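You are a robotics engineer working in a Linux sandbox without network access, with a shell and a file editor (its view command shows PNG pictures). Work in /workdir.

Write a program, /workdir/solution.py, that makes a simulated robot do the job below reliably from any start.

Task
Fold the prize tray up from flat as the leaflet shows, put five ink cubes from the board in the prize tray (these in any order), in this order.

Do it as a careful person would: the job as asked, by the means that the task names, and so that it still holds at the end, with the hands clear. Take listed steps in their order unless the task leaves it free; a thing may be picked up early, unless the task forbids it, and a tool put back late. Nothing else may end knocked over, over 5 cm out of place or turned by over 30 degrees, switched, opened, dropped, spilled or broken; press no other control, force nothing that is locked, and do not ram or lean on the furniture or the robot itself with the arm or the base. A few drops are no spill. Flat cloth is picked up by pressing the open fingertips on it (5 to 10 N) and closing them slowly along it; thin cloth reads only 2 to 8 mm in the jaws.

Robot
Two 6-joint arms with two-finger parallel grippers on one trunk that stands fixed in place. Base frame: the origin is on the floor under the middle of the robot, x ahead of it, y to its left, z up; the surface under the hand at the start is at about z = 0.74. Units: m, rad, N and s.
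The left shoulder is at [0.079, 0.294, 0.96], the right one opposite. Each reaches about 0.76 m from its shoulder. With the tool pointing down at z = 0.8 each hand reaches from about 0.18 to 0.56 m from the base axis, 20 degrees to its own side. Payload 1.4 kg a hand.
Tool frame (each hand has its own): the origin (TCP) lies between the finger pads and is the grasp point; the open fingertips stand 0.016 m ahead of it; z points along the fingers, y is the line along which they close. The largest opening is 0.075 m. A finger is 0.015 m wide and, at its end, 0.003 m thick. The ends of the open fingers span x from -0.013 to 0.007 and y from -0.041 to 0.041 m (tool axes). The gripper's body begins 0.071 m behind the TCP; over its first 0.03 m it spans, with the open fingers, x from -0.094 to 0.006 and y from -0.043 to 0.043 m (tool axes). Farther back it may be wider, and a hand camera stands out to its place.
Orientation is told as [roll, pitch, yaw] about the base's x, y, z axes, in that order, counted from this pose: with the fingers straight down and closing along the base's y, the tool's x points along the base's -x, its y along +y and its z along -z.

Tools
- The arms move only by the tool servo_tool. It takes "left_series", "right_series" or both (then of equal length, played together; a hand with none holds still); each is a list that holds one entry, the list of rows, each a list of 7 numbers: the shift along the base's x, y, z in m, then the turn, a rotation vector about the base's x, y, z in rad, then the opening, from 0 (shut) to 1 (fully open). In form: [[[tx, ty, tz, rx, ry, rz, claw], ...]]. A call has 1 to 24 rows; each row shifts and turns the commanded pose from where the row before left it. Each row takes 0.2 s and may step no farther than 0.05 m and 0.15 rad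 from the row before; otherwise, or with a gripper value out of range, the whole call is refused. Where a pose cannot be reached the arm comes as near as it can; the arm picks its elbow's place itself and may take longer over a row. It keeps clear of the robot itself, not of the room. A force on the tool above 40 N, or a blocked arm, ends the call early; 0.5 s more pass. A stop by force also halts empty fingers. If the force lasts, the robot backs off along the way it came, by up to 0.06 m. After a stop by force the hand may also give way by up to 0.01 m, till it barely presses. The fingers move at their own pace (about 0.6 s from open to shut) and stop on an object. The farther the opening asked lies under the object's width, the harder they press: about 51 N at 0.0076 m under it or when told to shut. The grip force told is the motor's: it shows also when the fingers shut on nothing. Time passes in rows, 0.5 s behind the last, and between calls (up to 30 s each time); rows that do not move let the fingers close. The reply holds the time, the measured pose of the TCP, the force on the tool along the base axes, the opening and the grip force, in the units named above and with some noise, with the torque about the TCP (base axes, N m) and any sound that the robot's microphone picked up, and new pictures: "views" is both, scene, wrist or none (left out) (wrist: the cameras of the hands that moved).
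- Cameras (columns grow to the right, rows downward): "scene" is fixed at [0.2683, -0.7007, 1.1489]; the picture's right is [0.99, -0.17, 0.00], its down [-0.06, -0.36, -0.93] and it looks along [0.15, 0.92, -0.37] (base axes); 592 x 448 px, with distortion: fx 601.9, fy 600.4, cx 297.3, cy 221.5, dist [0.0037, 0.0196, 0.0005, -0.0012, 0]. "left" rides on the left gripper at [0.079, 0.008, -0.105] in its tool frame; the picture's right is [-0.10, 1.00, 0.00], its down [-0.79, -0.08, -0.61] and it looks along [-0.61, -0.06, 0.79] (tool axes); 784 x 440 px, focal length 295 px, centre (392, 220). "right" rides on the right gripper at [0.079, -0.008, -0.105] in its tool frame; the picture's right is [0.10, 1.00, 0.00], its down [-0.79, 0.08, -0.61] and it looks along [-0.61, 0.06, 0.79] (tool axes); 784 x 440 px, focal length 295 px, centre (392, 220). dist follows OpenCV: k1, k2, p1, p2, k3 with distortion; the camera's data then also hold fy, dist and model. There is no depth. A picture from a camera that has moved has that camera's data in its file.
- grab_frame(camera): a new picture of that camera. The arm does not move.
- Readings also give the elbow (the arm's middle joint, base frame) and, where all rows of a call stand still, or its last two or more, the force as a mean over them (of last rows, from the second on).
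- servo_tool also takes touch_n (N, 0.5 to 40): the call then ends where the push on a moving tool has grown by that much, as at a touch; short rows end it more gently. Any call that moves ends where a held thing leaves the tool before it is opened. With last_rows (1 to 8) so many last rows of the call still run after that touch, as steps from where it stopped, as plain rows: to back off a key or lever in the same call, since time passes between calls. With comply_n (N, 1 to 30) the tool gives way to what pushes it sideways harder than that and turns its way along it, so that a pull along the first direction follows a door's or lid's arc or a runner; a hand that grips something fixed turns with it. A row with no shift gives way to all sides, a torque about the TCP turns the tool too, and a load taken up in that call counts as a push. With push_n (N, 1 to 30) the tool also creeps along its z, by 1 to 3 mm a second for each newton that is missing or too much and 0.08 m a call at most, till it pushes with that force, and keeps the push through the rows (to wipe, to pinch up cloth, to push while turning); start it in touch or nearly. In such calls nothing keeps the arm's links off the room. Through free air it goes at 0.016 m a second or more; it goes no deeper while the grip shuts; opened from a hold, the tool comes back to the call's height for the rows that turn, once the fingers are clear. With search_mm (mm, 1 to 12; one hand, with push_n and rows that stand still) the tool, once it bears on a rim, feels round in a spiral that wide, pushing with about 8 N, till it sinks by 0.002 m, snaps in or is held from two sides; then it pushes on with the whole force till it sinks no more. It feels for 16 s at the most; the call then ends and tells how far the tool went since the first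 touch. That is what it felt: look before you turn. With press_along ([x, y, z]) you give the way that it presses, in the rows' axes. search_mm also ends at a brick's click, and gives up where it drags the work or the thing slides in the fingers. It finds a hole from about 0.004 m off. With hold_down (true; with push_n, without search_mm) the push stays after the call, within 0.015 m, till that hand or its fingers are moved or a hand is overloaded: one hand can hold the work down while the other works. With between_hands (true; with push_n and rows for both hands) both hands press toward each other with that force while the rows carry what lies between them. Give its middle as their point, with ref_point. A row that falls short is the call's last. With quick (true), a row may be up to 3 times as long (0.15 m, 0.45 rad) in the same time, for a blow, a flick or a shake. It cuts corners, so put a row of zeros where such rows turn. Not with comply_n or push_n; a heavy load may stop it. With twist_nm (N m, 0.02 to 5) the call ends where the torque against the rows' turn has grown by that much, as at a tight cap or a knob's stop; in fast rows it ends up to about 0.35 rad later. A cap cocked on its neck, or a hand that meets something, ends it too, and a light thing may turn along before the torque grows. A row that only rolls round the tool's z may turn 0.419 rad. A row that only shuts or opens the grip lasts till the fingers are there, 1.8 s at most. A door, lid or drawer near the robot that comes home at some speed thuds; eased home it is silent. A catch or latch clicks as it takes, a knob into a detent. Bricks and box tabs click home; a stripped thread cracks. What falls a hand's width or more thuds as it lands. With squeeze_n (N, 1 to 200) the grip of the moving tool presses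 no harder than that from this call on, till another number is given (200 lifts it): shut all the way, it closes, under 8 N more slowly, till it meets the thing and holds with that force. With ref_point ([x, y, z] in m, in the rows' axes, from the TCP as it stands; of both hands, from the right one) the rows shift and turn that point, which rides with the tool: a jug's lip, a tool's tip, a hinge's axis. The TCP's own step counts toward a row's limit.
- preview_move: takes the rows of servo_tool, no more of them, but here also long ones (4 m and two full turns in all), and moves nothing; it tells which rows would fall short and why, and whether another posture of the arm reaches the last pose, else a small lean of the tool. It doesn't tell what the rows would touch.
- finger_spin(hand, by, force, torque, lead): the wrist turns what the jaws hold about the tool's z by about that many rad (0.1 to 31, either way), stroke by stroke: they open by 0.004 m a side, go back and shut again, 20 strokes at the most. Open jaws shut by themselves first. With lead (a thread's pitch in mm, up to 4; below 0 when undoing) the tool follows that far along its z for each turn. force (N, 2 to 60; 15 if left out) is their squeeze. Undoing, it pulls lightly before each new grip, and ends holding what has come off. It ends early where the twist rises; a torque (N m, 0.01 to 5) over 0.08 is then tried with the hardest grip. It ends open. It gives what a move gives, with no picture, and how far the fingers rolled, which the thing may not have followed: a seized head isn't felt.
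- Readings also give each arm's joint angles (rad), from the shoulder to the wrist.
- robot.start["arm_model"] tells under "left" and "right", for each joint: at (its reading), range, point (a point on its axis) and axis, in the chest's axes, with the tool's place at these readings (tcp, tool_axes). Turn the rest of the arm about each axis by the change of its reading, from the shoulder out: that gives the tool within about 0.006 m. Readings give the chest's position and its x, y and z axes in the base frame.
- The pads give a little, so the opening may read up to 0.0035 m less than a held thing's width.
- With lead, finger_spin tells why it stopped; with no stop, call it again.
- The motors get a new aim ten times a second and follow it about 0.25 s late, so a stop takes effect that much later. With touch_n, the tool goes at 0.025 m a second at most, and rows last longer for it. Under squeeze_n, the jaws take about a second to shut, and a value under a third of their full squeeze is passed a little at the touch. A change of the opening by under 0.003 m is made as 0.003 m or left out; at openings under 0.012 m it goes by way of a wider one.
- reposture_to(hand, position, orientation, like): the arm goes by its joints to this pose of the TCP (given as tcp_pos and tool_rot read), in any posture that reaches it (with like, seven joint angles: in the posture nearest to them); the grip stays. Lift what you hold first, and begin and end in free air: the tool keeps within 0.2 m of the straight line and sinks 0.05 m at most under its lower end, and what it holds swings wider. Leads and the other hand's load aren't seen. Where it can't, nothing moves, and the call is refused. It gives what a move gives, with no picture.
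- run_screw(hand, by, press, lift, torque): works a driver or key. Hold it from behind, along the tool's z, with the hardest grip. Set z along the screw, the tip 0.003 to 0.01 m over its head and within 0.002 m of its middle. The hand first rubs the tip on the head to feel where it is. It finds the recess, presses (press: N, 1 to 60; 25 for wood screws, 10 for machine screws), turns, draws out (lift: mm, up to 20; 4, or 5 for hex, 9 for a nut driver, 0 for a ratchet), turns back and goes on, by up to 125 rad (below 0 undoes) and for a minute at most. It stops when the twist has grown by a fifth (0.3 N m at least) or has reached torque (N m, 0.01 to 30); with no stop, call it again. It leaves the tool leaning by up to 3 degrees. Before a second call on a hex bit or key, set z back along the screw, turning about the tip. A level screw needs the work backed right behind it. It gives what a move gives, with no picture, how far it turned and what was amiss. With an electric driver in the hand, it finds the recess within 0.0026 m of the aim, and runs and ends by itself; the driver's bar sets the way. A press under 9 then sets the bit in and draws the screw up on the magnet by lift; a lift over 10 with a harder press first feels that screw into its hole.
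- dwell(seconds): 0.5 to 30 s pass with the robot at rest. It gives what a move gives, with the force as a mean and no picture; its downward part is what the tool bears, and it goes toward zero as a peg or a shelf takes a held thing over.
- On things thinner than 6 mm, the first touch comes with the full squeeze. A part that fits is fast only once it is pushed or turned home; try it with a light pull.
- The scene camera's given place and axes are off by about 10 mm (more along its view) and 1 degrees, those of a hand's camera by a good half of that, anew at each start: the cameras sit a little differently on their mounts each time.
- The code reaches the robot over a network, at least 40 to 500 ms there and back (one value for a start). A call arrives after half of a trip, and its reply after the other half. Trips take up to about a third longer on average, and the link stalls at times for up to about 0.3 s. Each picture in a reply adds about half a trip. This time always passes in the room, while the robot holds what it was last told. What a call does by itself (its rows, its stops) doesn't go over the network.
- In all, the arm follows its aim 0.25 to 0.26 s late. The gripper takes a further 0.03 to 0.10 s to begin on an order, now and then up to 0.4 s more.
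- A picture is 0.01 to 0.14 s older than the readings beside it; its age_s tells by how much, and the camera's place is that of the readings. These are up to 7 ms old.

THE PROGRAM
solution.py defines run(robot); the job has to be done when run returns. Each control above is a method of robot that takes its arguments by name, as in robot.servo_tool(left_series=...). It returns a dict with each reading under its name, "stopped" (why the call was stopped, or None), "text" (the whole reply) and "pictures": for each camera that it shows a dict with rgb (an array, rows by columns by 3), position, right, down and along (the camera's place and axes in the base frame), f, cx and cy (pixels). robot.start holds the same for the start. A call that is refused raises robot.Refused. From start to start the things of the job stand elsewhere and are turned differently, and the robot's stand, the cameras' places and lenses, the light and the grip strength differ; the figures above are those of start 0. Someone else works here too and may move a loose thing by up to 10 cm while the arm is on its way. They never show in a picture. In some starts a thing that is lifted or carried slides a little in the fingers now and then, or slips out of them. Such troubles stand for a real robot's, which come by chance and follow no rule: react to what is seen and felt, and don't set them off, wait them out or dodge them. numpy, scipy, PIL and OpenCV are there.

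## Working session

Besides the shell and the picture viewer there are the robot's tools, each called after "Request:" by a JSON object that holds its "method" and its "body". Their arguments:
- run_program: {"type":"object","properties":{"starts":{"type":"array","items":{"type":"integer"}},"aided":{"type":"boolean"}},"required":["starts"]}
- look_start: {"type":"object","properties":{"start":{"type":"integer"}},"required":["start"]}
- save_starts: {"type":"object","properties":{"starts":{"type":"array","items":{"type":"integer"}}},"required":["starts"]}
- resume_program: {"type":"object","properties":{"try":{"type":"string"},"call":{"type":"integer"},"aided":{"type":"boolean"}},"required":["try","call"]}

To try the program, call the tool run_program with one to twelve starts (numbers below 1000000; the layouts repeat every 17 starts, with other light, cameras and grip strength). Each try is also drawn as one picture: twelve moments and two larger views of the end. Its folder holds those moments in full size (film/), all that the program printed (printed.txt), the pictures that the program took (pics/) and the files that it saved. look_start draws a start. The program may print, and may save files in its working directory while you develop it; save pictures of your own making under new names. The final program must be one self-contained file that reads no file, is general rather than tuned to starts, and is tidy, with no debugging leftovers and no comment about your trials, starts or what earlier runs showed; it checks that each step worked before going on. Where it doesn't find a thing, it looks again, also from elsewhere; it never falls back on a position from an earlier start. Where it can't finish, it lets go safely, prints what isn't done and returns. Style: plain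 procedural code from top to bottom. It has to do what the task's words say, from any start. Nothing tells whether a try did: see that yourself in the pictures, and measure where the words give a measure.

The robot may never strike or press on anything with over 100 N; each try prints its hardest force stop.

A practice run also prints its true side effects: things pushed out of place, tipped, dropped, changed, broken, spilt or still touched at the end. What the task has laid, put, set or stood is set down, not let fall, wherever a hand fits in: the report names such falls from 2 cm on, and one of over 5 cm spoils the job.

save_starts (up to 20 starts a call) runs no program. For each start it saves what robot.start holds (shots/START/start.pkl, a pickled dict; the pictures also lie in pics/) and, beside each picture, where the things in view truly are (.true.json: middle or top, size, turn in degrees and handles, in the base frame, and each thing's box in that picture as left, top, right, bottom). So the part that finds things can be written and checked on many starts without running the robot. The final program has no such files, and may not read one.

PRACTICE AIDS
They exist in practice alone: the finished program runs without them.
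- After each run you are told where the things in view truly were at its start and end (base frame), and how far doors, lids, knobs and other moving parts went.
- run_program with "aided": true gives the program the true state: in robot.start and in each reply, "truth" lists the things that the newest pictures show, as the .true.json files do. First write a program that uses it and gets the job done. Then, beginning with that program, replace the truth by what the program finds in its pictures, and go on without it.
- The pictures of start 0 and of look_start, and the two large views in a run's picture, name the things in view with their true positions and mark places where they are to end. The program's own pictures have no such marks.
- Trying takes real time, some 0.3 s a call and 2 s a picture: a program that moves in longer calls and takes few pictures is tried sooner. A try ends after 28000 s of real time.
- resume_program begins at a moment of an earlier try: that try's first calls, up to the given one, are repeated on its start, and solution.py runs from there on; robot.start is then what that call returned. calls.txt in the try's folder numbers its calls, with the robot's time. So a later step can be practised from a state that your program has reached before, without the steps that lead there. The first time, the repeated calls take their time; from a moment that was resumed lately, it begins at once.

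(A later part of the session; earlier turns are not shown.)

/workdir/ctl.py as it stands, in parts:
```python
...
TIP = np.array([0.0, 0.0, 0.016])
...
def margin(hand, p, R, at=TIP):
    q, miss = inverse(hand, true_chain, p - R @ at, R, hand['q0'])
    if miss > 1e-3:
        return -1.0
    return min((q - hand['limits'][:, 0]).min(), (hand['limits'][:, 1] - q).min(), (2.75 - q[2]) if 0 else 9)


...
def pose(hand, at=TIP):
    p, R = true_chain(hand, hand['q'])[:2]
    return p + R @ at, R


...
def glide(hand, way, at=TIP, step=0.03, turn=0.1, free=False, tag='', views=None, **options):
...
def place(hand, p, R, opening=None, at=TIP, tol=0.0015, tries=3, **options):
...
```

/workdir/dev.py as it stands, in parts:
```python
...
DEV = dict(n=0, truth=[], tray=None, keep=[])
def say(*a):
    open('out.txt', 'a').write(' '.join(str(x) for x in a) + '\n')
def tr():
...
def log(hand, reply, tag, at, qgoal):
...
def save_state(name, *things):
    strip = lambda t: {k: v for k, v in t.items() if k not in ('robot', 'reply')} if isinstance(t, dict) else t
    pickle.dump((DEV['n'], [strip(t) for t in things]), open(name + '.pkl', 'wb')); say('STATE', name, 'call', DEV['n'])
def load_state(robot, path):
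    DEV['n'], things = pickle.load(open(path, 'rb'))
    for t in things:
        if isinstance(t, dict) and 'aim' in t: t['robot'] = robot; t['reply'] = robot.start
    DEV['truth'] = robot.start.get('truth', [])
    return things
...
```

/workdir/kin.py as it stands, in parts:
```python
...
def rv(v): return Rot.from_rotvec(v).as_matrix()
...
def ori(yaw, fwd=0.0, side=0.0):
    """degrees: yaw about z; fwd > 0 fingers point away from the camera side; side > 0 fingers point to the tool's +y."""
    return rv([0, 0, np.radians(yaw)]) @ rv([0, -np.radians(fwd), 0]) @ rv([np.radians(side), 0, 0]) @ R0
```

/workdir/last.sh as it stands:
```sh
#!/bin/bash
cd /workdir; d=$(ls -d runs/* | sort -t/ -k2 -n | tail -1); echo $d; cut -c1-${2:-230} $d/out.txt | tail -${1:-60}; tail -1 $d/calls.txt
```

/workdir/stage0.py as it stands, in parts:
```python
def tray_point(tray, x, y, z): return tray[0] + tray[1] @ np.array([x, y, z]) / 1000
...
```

Request:
{"method": "resume_program", "body": {"try": "006_start3", "call": 28, "aided": true}}

```text
start 3: the program ran to its end; ended at 118 s after 36 calls; force stops 0; side effects: none; picture: runs/022_start3/film.png
truly, at the start (base frame, m): prize tray middle [0.371, 0.154, 0.741], turned 85.0 degrees; ink cube middle [0.402, -0.154, 0.76], turned 73.0 degrees; prize tray inside top [0.367, 0.154, 0.742], turned 85.0 degrees; ink cube middle [0.308, -0.213, 0.76], turned 74.0 degrees; ink cube middle [0.324, -0.137, 0.76], turned 80.0 degrees; ink cube middle [0.238, -0.158, 0.76], turned 82.0 degrees; ink cube middle [0.386, -0.23, 0.76], turned 81.0 degrees; prize tray left back ear middle [0.276, 0.041, 0.741], turned to 0.0 degrees (shut 90.0, open 0.0); board middle [0.316, -0.175, 0.745], turned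 78.0 degrees; prize tray left outer wall middle [0.36, 0.036, 0.741], turned to 0.0 degrees (shut 90.0, open 0.0); prize tray left wall top middle [0.358, 0.012, 0.741], turned to 0.0 degrees (shut 90.0, open 0.0); prize tray left inner wall middle [0.356, -0.012, 0.741], turned to 0.0 degrees (shut 90.0, open 0.0); prize tray back wall middle [0.286, 0.162, 0.741], turned to 0.0 degrees (shut 90.0, open 0.0); leaf-stamped t-shirt middle [0.398, -0.406, 0.77], its own corners (two of the hem, then the upper outer ends) [[0.417, -0.358, 0.742], [0.412, -0.423, 0.741], [0.415, -0.49, 0.741], [0.359, -0.344, 0.741]], the middle of its top edge [0.387, -0.459, 0.767], 21% lying open; prize tray left front ear middle [0.443, 0.026, 0.741], turned to 0.0 degrees (shut 90.0, open 0.0); prize tray front wall middle [0.456, 0.146, 0.741], turned to 0.0 degrees (shut 90.0, open 0.0)
truly, at the end (base frame, m): prize tray middle [0.368, 0.152, 0.741], turned 85.0 degrees; ink cube middle [0.402, -0.154, 0.76], turned 73.0 degrees; prize tray inside top [0.364, 0.153, 0.742], turned 85.0 degrees; ink cube middle [0.308, -0.213, 0.76], turned 74.0 degrees; ink cube middle [0.324, -0.137, 0.76], turned 80.0 degrees; ink cube middle [0.238, -0.158, 0.76], turned 82.0 degrees; ink cube middle [0.386, -0.23, 0.76], turned 81.0 degrees; prize tray left wall top middle [0.355, 0.011, 0.741], turned to 1.2 degrees (shut 90.0, open 0.0); prize tray left inner wall middle [0.353, -0.013, 0.742], turned to 0.5 degrees (shut 90.0, open 0.0); prize tray left outer wall middle [0.357, 0.035, 0.741], turned to -0.0 degrees (shut 90.0, open 0.0); prize tray left front ear middle [0.44, 0.024, 0.746], turned to 0.1 degrees (shut 90.0, open 0.0); prize tray left back ear middle [0.273, 0.039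, 0.745], turned to -0.0 degrees (shut 90.0, open 0.0); prize tray front wall middle [0.453, 0.144, 0.746], turned to 13.9 degrees (shut 90.0, open 0.0); prize tray back wall middle [0.283, 0.16, 0.745], turned to 10.8 degrees (shut 90.0, open 0.0); board middle [0.316, -0.175, 0.745], turned 78.0 degrees; leaf-stamped t-shirt middle [0.398, -0.406, 0.77], its own corners (two of the hem, then the upper outer ends) [[0.417, -0.358, 0.742], [0.412, -0.423, 0.741], [0.415, -0.49, 0.741], [0.359, -0.344, 0.741]], the middle of its top edge [0.387, -0.459, 0.767], 21% lying open
truly, parts that move: prize tray left back ear turns from 90 (shut) to 0 (open) degrees: 0 at the start, 0 to 0 on the way, -0 at the end; prize tray left outer wall turns from 90 (shut) to 0 (open) degrees: 0 at the start, 0 to 0.1 on the way, -0 at the end; prize tray left wall top turns from 90 (shut) to 0 (open) degrees: 0 at the start, 0 to 1.2 on the way, 1.2 at the end; prize tray left inner wall turns from 90 (shut) to 0 (open) degrees: 0 at the start, -0.1 to 0.5 on the way, 0.5 at the end; prize tray back wall turns from 90 (shut) to 0 (open) degrees: 0 at the start, 0 to 10.8 on the way, 10.8 at the end; prize tray left front ear turns from 90 (shut) to 0 (open) degrees: 0 at the start, 0 to 0.1 on the way, 0.1 at the end; prize tray front wall turns from 90 (shut) to 0 (open) degrees: 0 at the start, 0 to 39.2 on the way, 13.9 at the end; prize tray right back ear turns from 90 (shut) to 0 (open) degrees: 0 at the start, 0 to 0.2 on the way, 0.1 at the end
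```

```bash
cd /workdir; ./last.sh 90 270
```

```text
runs/022_start3
near sq 16 pr 20 top 22 turn 0.14: F23 w66 w55 [370, 154, 741] 85.0 t0 bw:11  | [369, 154, 741] 85.0 t0 bw:11 
far sq 16 pr 20 top 22 turn 0.07: F20 w70 w64 [370, 154, 741] 85.0 t0 bw:11 fw:39  | [368, 154, 741] 85.0 t0 bw:11 fw:14 
left sq 16 pr 20 top 24 turn 0.14: F21 w69 w61 [369, 155, 741] 85.0 t0 bw:11 fw:14 riw:27 rwt:13  | [369, 154, 741] 85.0 t0 bw:11 fw:14 riw:7 rwt:1 
right sq 16 pr 20 top 24 turn 0.07: F20 w68 w52 [368, 152, 741] 85.0 t0 bw:11 fw:14 lwt:1 riw:? rwt:?  | [368, 152, 741] 85.0 t0 bw:11 fw:14 lwt:1 riw:? rwt:? 
STATE up call 64
64 117.4 s servo_tool
```

```bash
cd /workdir
cat > aid.py <<'E'
def truth_look(hand, tray, views='wrist'):
    if views:
        log(hand, hand['robot'].grab_frame(camera=hand['name']), '', TIP, None)
        log(hand, hand['robot'].grab_frame(camera='scene'), '', TIP, None)
    K = DEV['known']; t = K['prize tray']
    a = lambda n: K.get('prize tray ' + n, {}).get('now', 0.0)
    tray.update(c=np.array(t['centre'][:2] + [0.74]), T=rv([0, 0, np.radians(t['yaw'] - 90)]),
                wall={-1: a('back wall'), 1: a('front wall')},
                ear={(sx, sy): a('%s %s ear' % (ny, nx)) for sx, nx in ((-1, 'back'), (1, 'front')) for sy, ny in ((-1, 'left'), (1, 'right'))},
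                end={sy: [a(ny + ' outer wall'), a(ny + ' wall top'), a(ny + ' inner wall')] for sy, ny in ((-1, 'left'), (1, 'right'))})
    DEV['tray'] = (tray['c'], tray['T'])
    return tray
look = truth_look
E
cat > steps.py <<'E'
UP = np.array([0.0, 0.0, 1.0])
WALL_HINGE, WALL = 0.0633, 0.044
END_HINGE, TOP_HINGE, INNER = 0.0958, 0.1423, 0.0452
OPEN = 0.074


def facing(direction):
    """Axes of an upright tool whose camera side is turned away from the direction."""
    return ori(np.degrees(np.arctan2(direction[1], direction[0])))


def pinch_lift(hand, hinge, out, length, rest, upright, finish):
    """One finger pins the card, the other grips the flap's edge; rolling the hand about the pin bends the flap up."""
    axis = np.cross(out, UP)
    side = -np.sign(upright[:, 1] @ out)
    pin = lambda width: np.array([0, side * width / 2, 0.016])
    rolled = lambda s: rv(axis * np.radians(s)) @ upright
    reach, height = length * np.cos(np.radians(rest)), length * np.sin(np.radians(rest))
    spot = hinge + out * (reach - 0.0685) + UP * 0.002
    top = next((s for s in range(28, 12, -2) if margin(hand, spot, rolled(s), pin(0.06)) > 0.04), 12)
    glide(hand, [(spot + UP * (height + 0.03), rolled(-1.5), OPEN)], pin(OPEN), free=True)
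    place(hand, spot + UP * 0.008, rolled(-1.5), OPEN, pin(OPEN))
    glide(hand, [(spot,), (None, None, None, -20 * UP)], pin(OPEN), step=0.005)
    hand['opening'] = 0.052
    glide(hand, [(spot - rolled(-1.5) @ pin(0.068),), ()], np.zeros(3), squeeze_n=16, tag='closed')
    inset = hand['width'] - reach
    spot[:2] = pose(hand, pin(hand['width']))[0][:2]
    angles = np.radians(np.arange(rest, 110))
    span = np.hypot(inset + length * np.cos(angles), length * np.sin(angles))
    rolls = np.degrees(np.arctan2(length * np.sin(angles), inset + length * np.cos(angles)) - np.arcsin(height / span))
    widths = np.sqrt(span ** 2 - height ** 2)
    hand['opening'] = np.interp(top, rolls, widths) - 0.01
    way = [(spot - rolled(s) @ pin(np.interp(s, rolls, widths)), rolled(s)) for s in np.linspace(0, top, 6)[1:]]
    glide(hand, way, np.zeros(3), turn=0.14, tag='rolled %d' % top)
    if finish and np.interp(top, rolls, np.degrees(angles)) - top > 36:
        width = max(0.02, inset * np.cos(np.radians(top)))
        hand['opening'] = hand['width']
        glide(hand, [(spot - rolled(top) @ pin(width), None, width), ()], np.zeros(3), step=0.005, tag='through')
    hand['opening'] = hand['width']
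    glide(hand, [(None, None, None, -3 * UP), (spot + UP * 0.003 - rolled(top) @ pin(OPEN), None, OPEN, 0 * UP)], np.zeros(3), step=0.008, tag='open')
    glide(hand, [(pose(hand)[0] + UP * 0.05, rolled(top / 2))], free=True)


def raise_wall(hand, tray, side):
    for _ in range(7):
        if tray['wall'][side] > 55:
            return True
        out, along = side * tray['T'][:, 0], tray['T'][:, 1]
        hinge = tray['c'] + out * WALL_HINGE
        upright = facing(-along if along[1] > 0 else along)
        pinch_lift(hand, hinge, out, WALL, max(0, tray['wall'][side]), upright, True)
        glide(hand, [(tray['c'] + UP * 0.07 + along * np.sign(along[1]) * 0.04, upright), ()], free=True)
        look(hand, tray)
        say('== wall', tr())  # DEV
    return False
E
cat > e6.py <<'E'
def exp(robot):
    L, R, tray = load_state(robot, '/workdir/runs/006_start3/cal.pkl'); DEV['tray'] = tray
    glide(L, [(tray_point(tray, 0, 0, 60), tray[1] @ ori(-90))], free=True, views='both')
    tray = look(L, {})
    raise_wall(L, tray, -1)
    raise_wall(L, tray, 1)
    save_state('up', L, R, tray)
E
cat > mk.sh <<'E'
#!/bin/bash
cd /workdir; cat kin.py vis1.py ctl.py dev.py stage0.py aid.py steps.py "$@" > solution.py
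E
./mk.sh e6.py
```

```text
(no output)
```

Request:
{"method": "resume_program", "body": {"try": "006_start3", "call": 28, "aided": true}}

```text
start 3: the program ran to its end; ended at 79 s after 19 calls; force stops 1, the hardest at 40 N; side effects: prize tray is still touched; picture: runs/023_start3/film.png
truly, at the start (base frame, m): prize tray middle [0.371, 0.154, 0.741], turned 85.0 degrees; ink cube middle [0.402, -0.154, 0.76], turned 73.0 degrees; prize tray inside top [0.367, 0.154, 0.742], turned 85.0 degrees; ink cube middle [0.308, -0.213, 0.76], turned 74.0 degrees; ink cube middle [0.324, -0.137, 0.76], turned 80.0 degrees; ink cube middle [0.238, -0.158, 0.76], turned 82.0 degrees; ink cube middle [0.386, -0.23, 0.76], turned 81.0 degrees; prize tray left back ear middle [0.276, 0.041, 0.741], turned to 0.0 degrees (shut 90.0, open 0.0); board middle [0.316, -0.175, 0.745], turned 78.0 degrees; prize tray left outer wall middle [0.36, 0.036, 0.741], turned to 0.0 degrees (shut 90.0, open 0.0); prize tray left wall top middle [0.358, 0.012, 0.741], turned to 0.0 degrees (shut 90.0, open 0.0); prize tray left inner wall middle [0.356, -0.012, 0.741], turned to 0.0 degrees (shut 90.0, open 0.0); prize tray back wall middle [0.286, 0.162, 0.741], turned to 0.0 degrees (shut 90.0, open 0.0); leaf-stamped t-shirt middle [0.398, -0.406, 0.77], its own corners (two of the hem, then the upper outer ends) [[0.417, -0.358, 0.742], [0.412, -0.423, 0.741], [0.415, -0.49, 0.741], [0.359, -0.344, 0.741]], the middle of its top edge [0.387, -0.459, 0.767], 21% lying open; prize tray left front ear middle [0.443, 0.026, 0.741], turned to 0.0 degrees (shut 90.0, open 0.0); prize tray front wall middle [0.456, 0.146, 0.741], turned to 0.0 degrees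 (shut 90.0, open 0.0)
truly, at the end (base frame, m): prize tray middle [0.368, 0.154, 0.741], turned 84.0 degrees; ink cube middle [0.402, -0.154, 0.76], turned 73.0 degrees; prize tray inside top [0.364, 0.155, 0.742], turned 84.0 degrees; ink cube middle [0.308, -0.213, 0.76], turned 74.0 degrees; ink cube middle [0.324, -0.137, 0.76], turned 80.0 degrees; ink cube middle [0.238, -0.158, 0.76], turned 82.0 degrees; ink cube middle [0.386, -0.23, 0.76], turned 81.0 degrees; prize tray back wall middle [0.283, 0.163, 0.741], turned to 0.4 degrees (shut 90.0, open 0.0); prize tray right back ear middle [0.296, 0.283, 0.741], turned to 0.0 degrees (shut 90.0, open 0.0); prize tray left back ear middle [0.272, 0.042, 0.741], turned to 0.1 degrees (shut 90.0, open 0.0); prize tray right outer wall middle [0.379, 0.272, 0.741], turned to 0.2 degrees (shut 90.0, open 0.0); prize tray left outer wall middle [0.356, 0.037, 0.741], turned to 0.1 degrees (shut 90.0, open 0.0); prize tray right wall top middle [0.382, 0.296, 0.741], turned to 0.0 degrees (shut 90.0, open 0.0); prize tray front wall middle [0.453, 0.146, 0.741], turned to 0.0 degrees (shut 90.0, open 0.0); prize tray left wall top middle [0.354, 0.013, 0.741], turned to 0.0 degrees (shut 90.0, open 0.0); prize tray right inner wall middle [0.384, 0.32, 0.741], turned to 0.0 degrees (shut 90.0, open 0.0)
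truly, parts that move: prize tray left back ear turns from 90 (shut) to 0 (open) degrees: 0 at the start, 0 to 0.1 on the way, 0.1 at the end; prize tray left outer wall turns from 90 (shut) to 0 (open) degrees: 0 at the start, 0 to 0.1 on the way, 0.1 at the end; prize tray left wall top turns from 90 (shut) to 0 (open) degrees: 0 at the start, 0 to 0 on the way, 0 at the end; prize tray left inner wall turns from 90 (shut) to 0 (open) degrees: 0 at the start, 0 to 0 on the way, 0 at the end; prize tray back wall turns from 90 (shut) to 0 (open) degrees: 0 at the start, 0 to 0.7 on the way, 0.4 at the end; prize tray left front ear turns from 90 (shut) to 0 (open) degrees: 0 at the start, 0 to 0.3 on the way, 0.3 at the end; prize tray front wall turns from 90 (shut) to 0 (open) degrees: 0 at the start, 0 to 0.1 on the way, 0 at the end; prize tray right back ear turns from 90 (shut) to 0 (open) degrees: 0 at the start, 0 to 0 on the way, 0 at the end
```

```bash
cd /workdir; ./last.sh 90 170
```

```text
runs/023_start3
37 closed l at -75.9,0.7,16.9 e -2.7,0.7,-0.2 r0.8 F -4.3,0.5,20.3 w65.1  | [369, 154, 741] 85.0 t0 bw:1 
38 rolled 28 l at -57.2,0.6,27.9 e 5.5,-0.1,-2.6 r1.7 F -1.6,0.3,14.7 w51.3  | [368, 154, 741] 85.0 t0 
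39 open l at -70.0,0.7,38.6 e -1.8,0.1,2.1 r0.6 F 5.8,-1.4,-2.0 w74.4  | [368, 154, 741] 85.0 t0 
== wall [368, 154, 741] 85.0 t0 
47 closed l at -75.6,3.1,17.8 e -2.4,3.1,0.7 r1.0 F 0.5,-0.5,0.5 w63.3 stopped in row 2 (left hand): the force on the tool passed its limit at 40 N (the readings are from
ABORT fault [349, 475, 466, 440, 291]
47 79.2 s servo_tool
```

```bash
cd /workdir && ls && cat mk.sh last.sh && wc -l *.py
```

```text
aid.py
cal.pkl
ctl.py
dev.py
e1.py
e2.py
e3.py
e4.py
e5.py
e6.py
kin.py
last.sh
lib0.py
lib1.py
mk.sh
pics
runs
shots
show.py
solution.py
stage0.py
start0
steps.py
t_cal.py
t_cal2.py
t_fing.py
t_fr.py
t_k.py
t_map.py
t_r.py
v
vis0.py
vis1.py
#!/bin/bash
cd /workdir; cat kin.py vis1.py ctl.py dev.py stage0.py aid.py steps.py "$@" > solution.py
#!/bin/bash
cd /workdir; d=$(ls -d runs/* | sort -t/ -k2 -n | tail -1); echo $d; cut -c1-${2:-230} $d/out.txt | tail -${1:-60}; tail -1 $d/calls.txt
   13 aid.py
  179 ctl.py
   45 dev.py
   23 e1.py
   25 e2.py
   29 e3.py
   52 e4.py
   29 e5.py
    7 e6.py
   36 kin.py
   16 lib0.py
   50 lib1.py
   16 show.py
  477 solution.py
   49 stage0.py
   55 steps.py
   30 t_cal.py
   30 t_cal2.py
   52 t_fing.py
   21 t_fr.py
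   22 t_k.py
   16 t_map.py
   20 t_r.py
   94 vis0.py
   93 vis1.py
 1479 total
```

```bash
cd /workdir && cat kin.py ctl.py dev.py
```

```text
import numpy as np
from scipy.spatial.transform import Rotation as Rot
R0 = np.diag([-1.0, 1.0, -1.0])
def rv(v): return Rot.from_rotvec(v).as_matrix()
def logr(R): return Rot.from_matrix(R).as_rotvec()
def axrot(a, t):
    K = np.array([[0, -a[2], a[1]], [a[2], 0, -a[0]], [-a[1], a[0], 0]])
    return np.eye(3) + np.sin(t) * K + (1 - np.cos(t)) * K @ K
J = [0, 1, 3, 4, 5, 6]
class Arm:
    def __init__(s, start, h):
        m = start['arm_model'][h]
        s.q0 = np.array(m['at'])[J]; s.rng = np.array(m['range'])[J]
        s.pt = np.array(m['point'])[J] + start['chest position']
        s.ax = np.array(m['axis'])[J]; s.ax /= np.linalg.norm(s.ax, axis=1)[:, None]
        s.p = np.array(m['tcp']) + start['chest position']; s.R = np.array(m['tool_axes']).T
    def fk(s, q):
        R = np.eye(3); t = np.zeros(3); P = []; A = []
        for i in range(6):
            P.append(R @ s.pt[i] + t); A.append(R @ s.ax[i])
            Ri = axrot(s.ax[i], q[i] - s.q0[i]); t = t + R @ (s.pt[i] - Ri @ s.pt[i]); R = R @ Ri
        return R @ s.p + t, R @ s.R, np.array(P), np.array(A)
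    def ik(s, p, R, q=None):
        q = (s.q0 if q is None else q).copy()
        for it in range(60):
            pp, RR, P, A = s.fk(q)
            e = np.r_[p - pp, 0.3 * logr(R @ RR.T)]
            if np.linalg.norm(e) < 1e-4: break
            Jm = np.vstack([np.cross(A, pp - P).T, 0.3 * A.T])
            d = np.linalg.solve(Jm.T @ Jm + 1e-4 * np.eye(6), Jm.T @ e)
            q = q + d * min(1, 0.4 / np.abs(d).max())
        margin = np.minimum(q - s.rng[:, 0], s.rng[:, 1] - q)
        return q, np.linalg.norm(e), margin
def ori(yaw, fwd=0.0, side=0.0):
    """degrees: yaw about z; fwd > 0 fingers point away from the camera side; side > 0 fingers point to the tool's +y."""
    return rv([0, 0, np.radians(yaw)]) @ rv([0, -np.radians(fwd), 0]) @ rv([np.radians(side), 0, 0]) @ R0
JOINTS = [0, 1, 3, 4, 5, 6]
STIFF = np.array([80.0, 80.0, 80.0, 25.0, 10.0, 10.0])
STICK = np.radians([0.25, 0.65, 0.45, 0.28, 0.42, 0.38])
TABLE_Z = 0.74
CAL_MEAN = np.r_[np.zeros(14), np.radians([0.05, 0.12, 0.5, 0.75])]
CAL_SD = np.r_[np.radians([3, 1.5, 1.5, 4, 3, 5]), [0.015] * 3, np.radians([0.7, 0.7]), [0.001] * 3, np.radians([0.05, 0.08, 0.2, 0.3])]
TIP = np.array([0.0, 0.0, 0.016])


def make_hand(robot, name):
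    start = robot.start
    model = start['arm_model'][name]
    axes = np.array(model['axis'])[JOINTS]
    chest = np.array(start['chest position'])
    hand = dict(robot=robot, name=name, q0=np.array(model['at'])[JOINTS], limits=np.array(model['range'])[JOINTS],
                points=np.array(model['point'])[JOINTS] + chest, axes=axes / np.linalg.norm(axes, axis=1)[:, None],
                tcp=np.array(model['tcp']) + chest, tool=ortho(np.array(model['tool_axes']).T),
                cal=CAL_MEAN.copy(), sightings=[], slack=np.zeros(6), mount=MOUNT[name], load=np.zeros(6))
    read(hand, start)
    hand['aim'] = hand['q'].copy()
    hand['opening'] = hand['width']
    return hand


def chain(hand, q):
    R, t = np.eye(3), np.zeros(3)
    points, axes = np.zeros((6, 3)), np.zeros((6, 3))
    for i in range(6):
        points[i], axes[i] = R @ hand['points'][i] + t, R @ hand['axes'][i]
        R = R @ axrot(hand['axes'][i], q[i] - hand['q0'][i])
        t = points[i] - R @ hand['points'][i]
    return R @ hand['tcp'] + t, R @ hand['tool'], points, axes


def gravity_torque(hand, q):
    p, _, points, axes = chain(hand, q)
    centres = np.array([(points[1] + points[2]) / 2, (points[2] + points[3]) / 2, points[4], (points[5] + p) / 2])
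    weights = 9.8 * np.array([1.4, 1.0, 0.7, 0.7])
    torque = np.zeros(4)
    for k in range(4):
        first = k if k < 3 else 3
        lever = weights[first:] @ (centres[first:] - points[k + 1])
        torque[k] = lever[0] * axes[k + 1][1] - lever[1] * axes[k + 1][0]
    return torque


def true_chain(hand, q, cal=None, torque=None):
    cal = hand['cal'] if cal is None else cal
    torque = gravity_torque(hand, q) if torque is None else torque
    p, R, points, axes = chain(hand, q + cal[:6] + np.r_[0, cal[14:] * torque, 0])
    tilt = axrot([1, 0, 0], cal[9]) @ axrot([0, 1, 0], cal[10])
    base = hand['points'][0]
    return tilt @ (p + R @ cal[11:14] - base) + base + cal[6:9], tilt @ R, points + cal[6:9], axes


def inverse(hand, forward, p, R, q):
    for _ in range(40):
        p1, R1, points, axes = forward(hand, q)
        error = np.r_[p - p1, 0.3 * logr(R @ R1.T)]
        if np.linalg.norm(error) < 5e-5:
            break
        jac = np.vstack([np.cross(axes, p1 - points).T, 0.3 * axes.T])
        step = np.linalg.solve(jac.T @ jac + 5e-5 * np.eye(6), jac.T @ error)
        q = q + step * min(1, 0.4 / np.abs(step).max())
    return q, np.linalg.norm(error)


def margin(hand, p, R, at=TIP):
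    q, miss = inverse(hand, true_chain, p - R @ at, R, hand['q0'])
    if miss > 1e-3:
        return -1.0
    return min((q - hand['limits'][:, 0]).min(), (hand['limits'][:, 1] - q).min(), (2.75 - q[2]) if 0 else 9)


def read(hand, reply):
    name = hand['name']
    R = Rot.from_euler('xyz', reply[name + '_tool_rot']).as_matrix() @ R0
    q = np.array(reply[name + '_joint angles'])[JOINTS]
    hand['q'] = inverse(hand, chain, np.array(reply[name + '_tcp_pos']), R, q)[0]
    hand['width'] = reply[name + '_width']
    hand['force'] = np.array(reply[name + '_wrist_force'])
    hand['reply'] = reply


def pose(hand, at=TIP):
    p, R = true_chain(hand, hand['q'])[:2]
    return p + R @ at, R


def camera(hand, q=None):
    p, R = true_chain(hand, hand['q'] if q is None else q)[:2]
    return p + R @ hand['mount'][0], R @ hand['mount'][1]


def recalibrate(hand):
    torques = [gravity_torque(hand, s[0]) for s in hand['sightings']]

    def misfit(cal):
        out = []
        for (q, c, Rc, weight), torque in zip(hand['sightings'], torques):
            p, R = true_chain(hand, q, cal, torque)[:2]
            out.append(weight @ np.r_[p + R @ hand['mount'][0] - c, logr(R @ hand['mount'][1] @ Rc.T)])
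        return np.ravel(out)
    hand['cal'], r, _ = solve(misfit, hand['cal'], CAL_SD, CAL_MEAN, scale=2.5, iters=3)
    return r


def plan_rows(hand, way, at, step, turn, free):
    """way: (point, axes, opening in m, force in N) each, None keeps a value."""
    before = hand['aim'] + hand['slack'] + hand['load']
    if free:
        hand['aim'] = hand['q'].copy()
        before = hand['aim'] + hand['slack']
        hand['load'] = np.zeros(6)
        hand['push'] = np.zeros(3)
    q = hand['aim']
    p, R = true_chain(hand, q)[:2]
    p, opening, push = p + R @ at, hand['opening'], hand.get('push', np.zeros(3))
    last = chain(hand, before)[:2]
    rows, states = [], []
    slack = hand['slack']
    for target in way:
        p1, R1, opening1, push1 = [old if new is None else new for old, new in zip((p, R, opening, push), (*target, *[None] * 4))]
        p1, push1 = np.array(p1, float), np.array(push1, float)
        spin = logr(R1 @ R.T)
        n = int(max(1, np.ceil(max(np.linalg.norm(p1 - p) / step, np.linalg.norm(spin) / turn, np.linalg.norm(push1 - push) / 3))))
        for i in range(1, n + 1):
            k = i / n
            pk, Rk = p + k * (p1 - p), rv(k * spin) @ R
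            qk, miss = inverse(hand, true_chain, pk - Rk @ at, Rk, q)
            if miss > 1e-3 or np.abs(qk - q).max() > 0.8 or (qk < hand['limits'][:, 0] - 0.02).any() or (qk > hand['limits'][:, 1] + 0.02).any():
                raise ValueError('the %s hand cannot reach %s %s' % (hand['name'], pk.round(3), qk.round(2)))
            qk = np.clip(qk, hand['limits'][:, 0] + 0.012, hand['limits'][:, 1] - 0.012)
            slack = np.clip(slack + 8 * (qk - q), -STICK, STICK)
            q = qk
            _, _, points, axes = true_chain(hand, q)
            load = np.cross(axes, pk - points) @ (push + k * (push1 - push)) / STIFF
            now = chain(hand, np.clip(q + slack + load, hand['limits'][:, 0] + 0.005, hand['limits'][:, 1] - 0.005))[:2]
            shift, rot = now[0] - last[0], logr(now[1] @ last[1].T)
            parts = int(max(1, np.ceil(max(np.linalg.norm(shift) / 0.048, np.linalg.norm(rot) / 0.145))))
            width = opening + k * (opening1 - opening)
            for _ in range(parts):
                rows.append([float(v) for v in (*shift / parts, *rot / parts, np.clip(width / 0.075, 0, 1))])
                states.append((q, slack, load, width, push + k * (push1 - push)))
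            last = now
        p, R, opening, push = p1, R1, opening1, push1
    return rows, states


def glide(hand, way, at=TIP, step=0.03, turn=0.1, free=False, tag='', views=None, **options):
    rows, states = plan_rows(hand, way, np.array(at), step, turn, free)
    for i in range(0, len(rows), 24):
        end = min(i + 24, len(rows))
        more = dict(views=views) if views and end == len(rows) else {}
        reply = hand['robot'].servo_tool(**{hand['name'] + '_series': [rows[i:end]]}, **options, **more)
        read(hand, reply)
        hand['aim'], hand['slack'], hand['load'], hand['opening'], hand['push'] = states[end - 1]
        fault = reply['stopped'] or 'out of reach' in reply['text']
        log(hand, reply, tag, at, states[-1][0])  # DEV
        if fault:
            hand['aim'], hand['slack'], hand['load'], hand['push'] = hand['q'].copy(), np.zeros(6), np.zeros(6), np.zeros(3)
            if not hand.get('lenient'): raise ValueError('fault')
            return False
    return True


def place(hand, p, R, opening=None, at=TIP, tol=0.0015, tries=3, **options):
    for _ in range(tries):
        ok = glide(hand, [(p, R, opening)], at, free=True, **options)
        p1, R1 = pose(hand, np.array(at))
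        if not ok or (np.linalg.norm(p1 - p) < tol and np.linalg.norm(logr(R1 @ R.T)) < 6 * tol):
            break
    return ok


def snap(hand):
    reply = hand['robot'].grab_frame(camera=hand['name'])
    log(hand, reply, 'snap', TIP, None)  # DEV
    return reply['pictures'][hand['name']]
import pickle, os
DEV = dict(n=0, truth=[], tray=None, keep=[])
def say(*a):
    open('out.txt', 'a').write(' '.join(str(x) for x in a) + '\n')
def tr():
    T = {t['name']: t for t in DEV['truth']}
    s = ''
    if 'prize tray' in T: s += '%s %s t%s ' % ([round(1000 * v) for v in T['prize tray']['centre']], T['prize tray']['yaw'], T['prize tray']['tilt'])
    for k, t in sorted(T.items()):
        if 'now' in t and abs(t['now']) > 0.5: s += ''.join(w[0] for w in k.split()[2:]) + ':%.0f ' % t['now']
    for k, t in sorted(DEV.get('known', {}).items()):
        if k not in T and 'now' in t and abs(t['now']) > 0.5: s += ''.join(w[0] for w in k.split()[2:]) + ':? '
    return s
def log(hand, reply, tag, at, qgoal):
    DEV['n'] += 1
    if 'truth' in reply: DEV['truth'] = reply['truth']; DEV.setdefault('known', {}).update({t['name']: t for t in reply['truth']})
    for c, pic in reply.get('pictures', {}).items():
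        DEV['keep'].append(dict(n=DEV['n'], cam=c, pic=pic, tag=tag, truth=reply.get('truth'), tray=DEV['tray'], width=hand['width'], hand=hand['name'], camera=camera(hand), tool=pose(hand, np.zeros(3))))
    if qgoal is None: return
    at = np.array(at, float)
    p, R = pose(hand, at); g, Rg = true_chain(hand, qgoal)[:2]; g = g + Rg @ at
    c, T = DEV['tray'] if DEV['tray'] is not None else (np.zeros(3), np.eye(3))
    f = lambda v: ','.join('%.1f' % x for x in v)
    extra = [l for l in reply['text'].split('\n') if 'out of reach' in l or 'sound' in l or 'heard' in l]
    if tag or extra or reply['stopped']:
        say(DEV['n'], tag, hand['name'][0], 'at', f(T.T @ (p - c) * 1000), 'e', f(T.T @ (p - g) * 1000), 'r%.1f' % np.degrees(np.linalg.norm(logr(R @ Rg.T))), 'F', f(T.T @ hand['force']), 'w%.1f' % (hand['width'] * 1000), reply['stopped'] or '', *extra, '|', tr())
def save_state(name, *things):
    strip = lambda t: {k: v for k, v in t.items() if k not in ('robot', 'reply')} if isinstance(t, dict) else t
    pickle.dump((DEV['n'], [strip(t) for t in things]), open(name + '.pkl', 'wb')); say('STATE', name, 'call', DEV['n'])
def load_state(robot, path):
    DEV['n'], things = pickle.load(open(path, 'rb'))
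    for t in things:
        if isinstance(t, dict) and 'aim' in t: t['robot'] = robot; t['reply'] = robot.start
    DEV['truth'] = robot.start.get('truth', [])
    return things
def dump(): pickle.dump(DEV['keep'], open('pics.pkl', 'wb'))
def scene(hand, tag='scene'):
    log(hand, hand['robot'].grab_frame(camera='scene'), tag, TIP, hand['aim'])
def run(robot):
    try:
        exp(robot)
    except ValueError as e:
        import traceback
        say('ABORT', e, [f.lineno for f in traceback.extract_tb(e.__traceback__)])
    dump()
```

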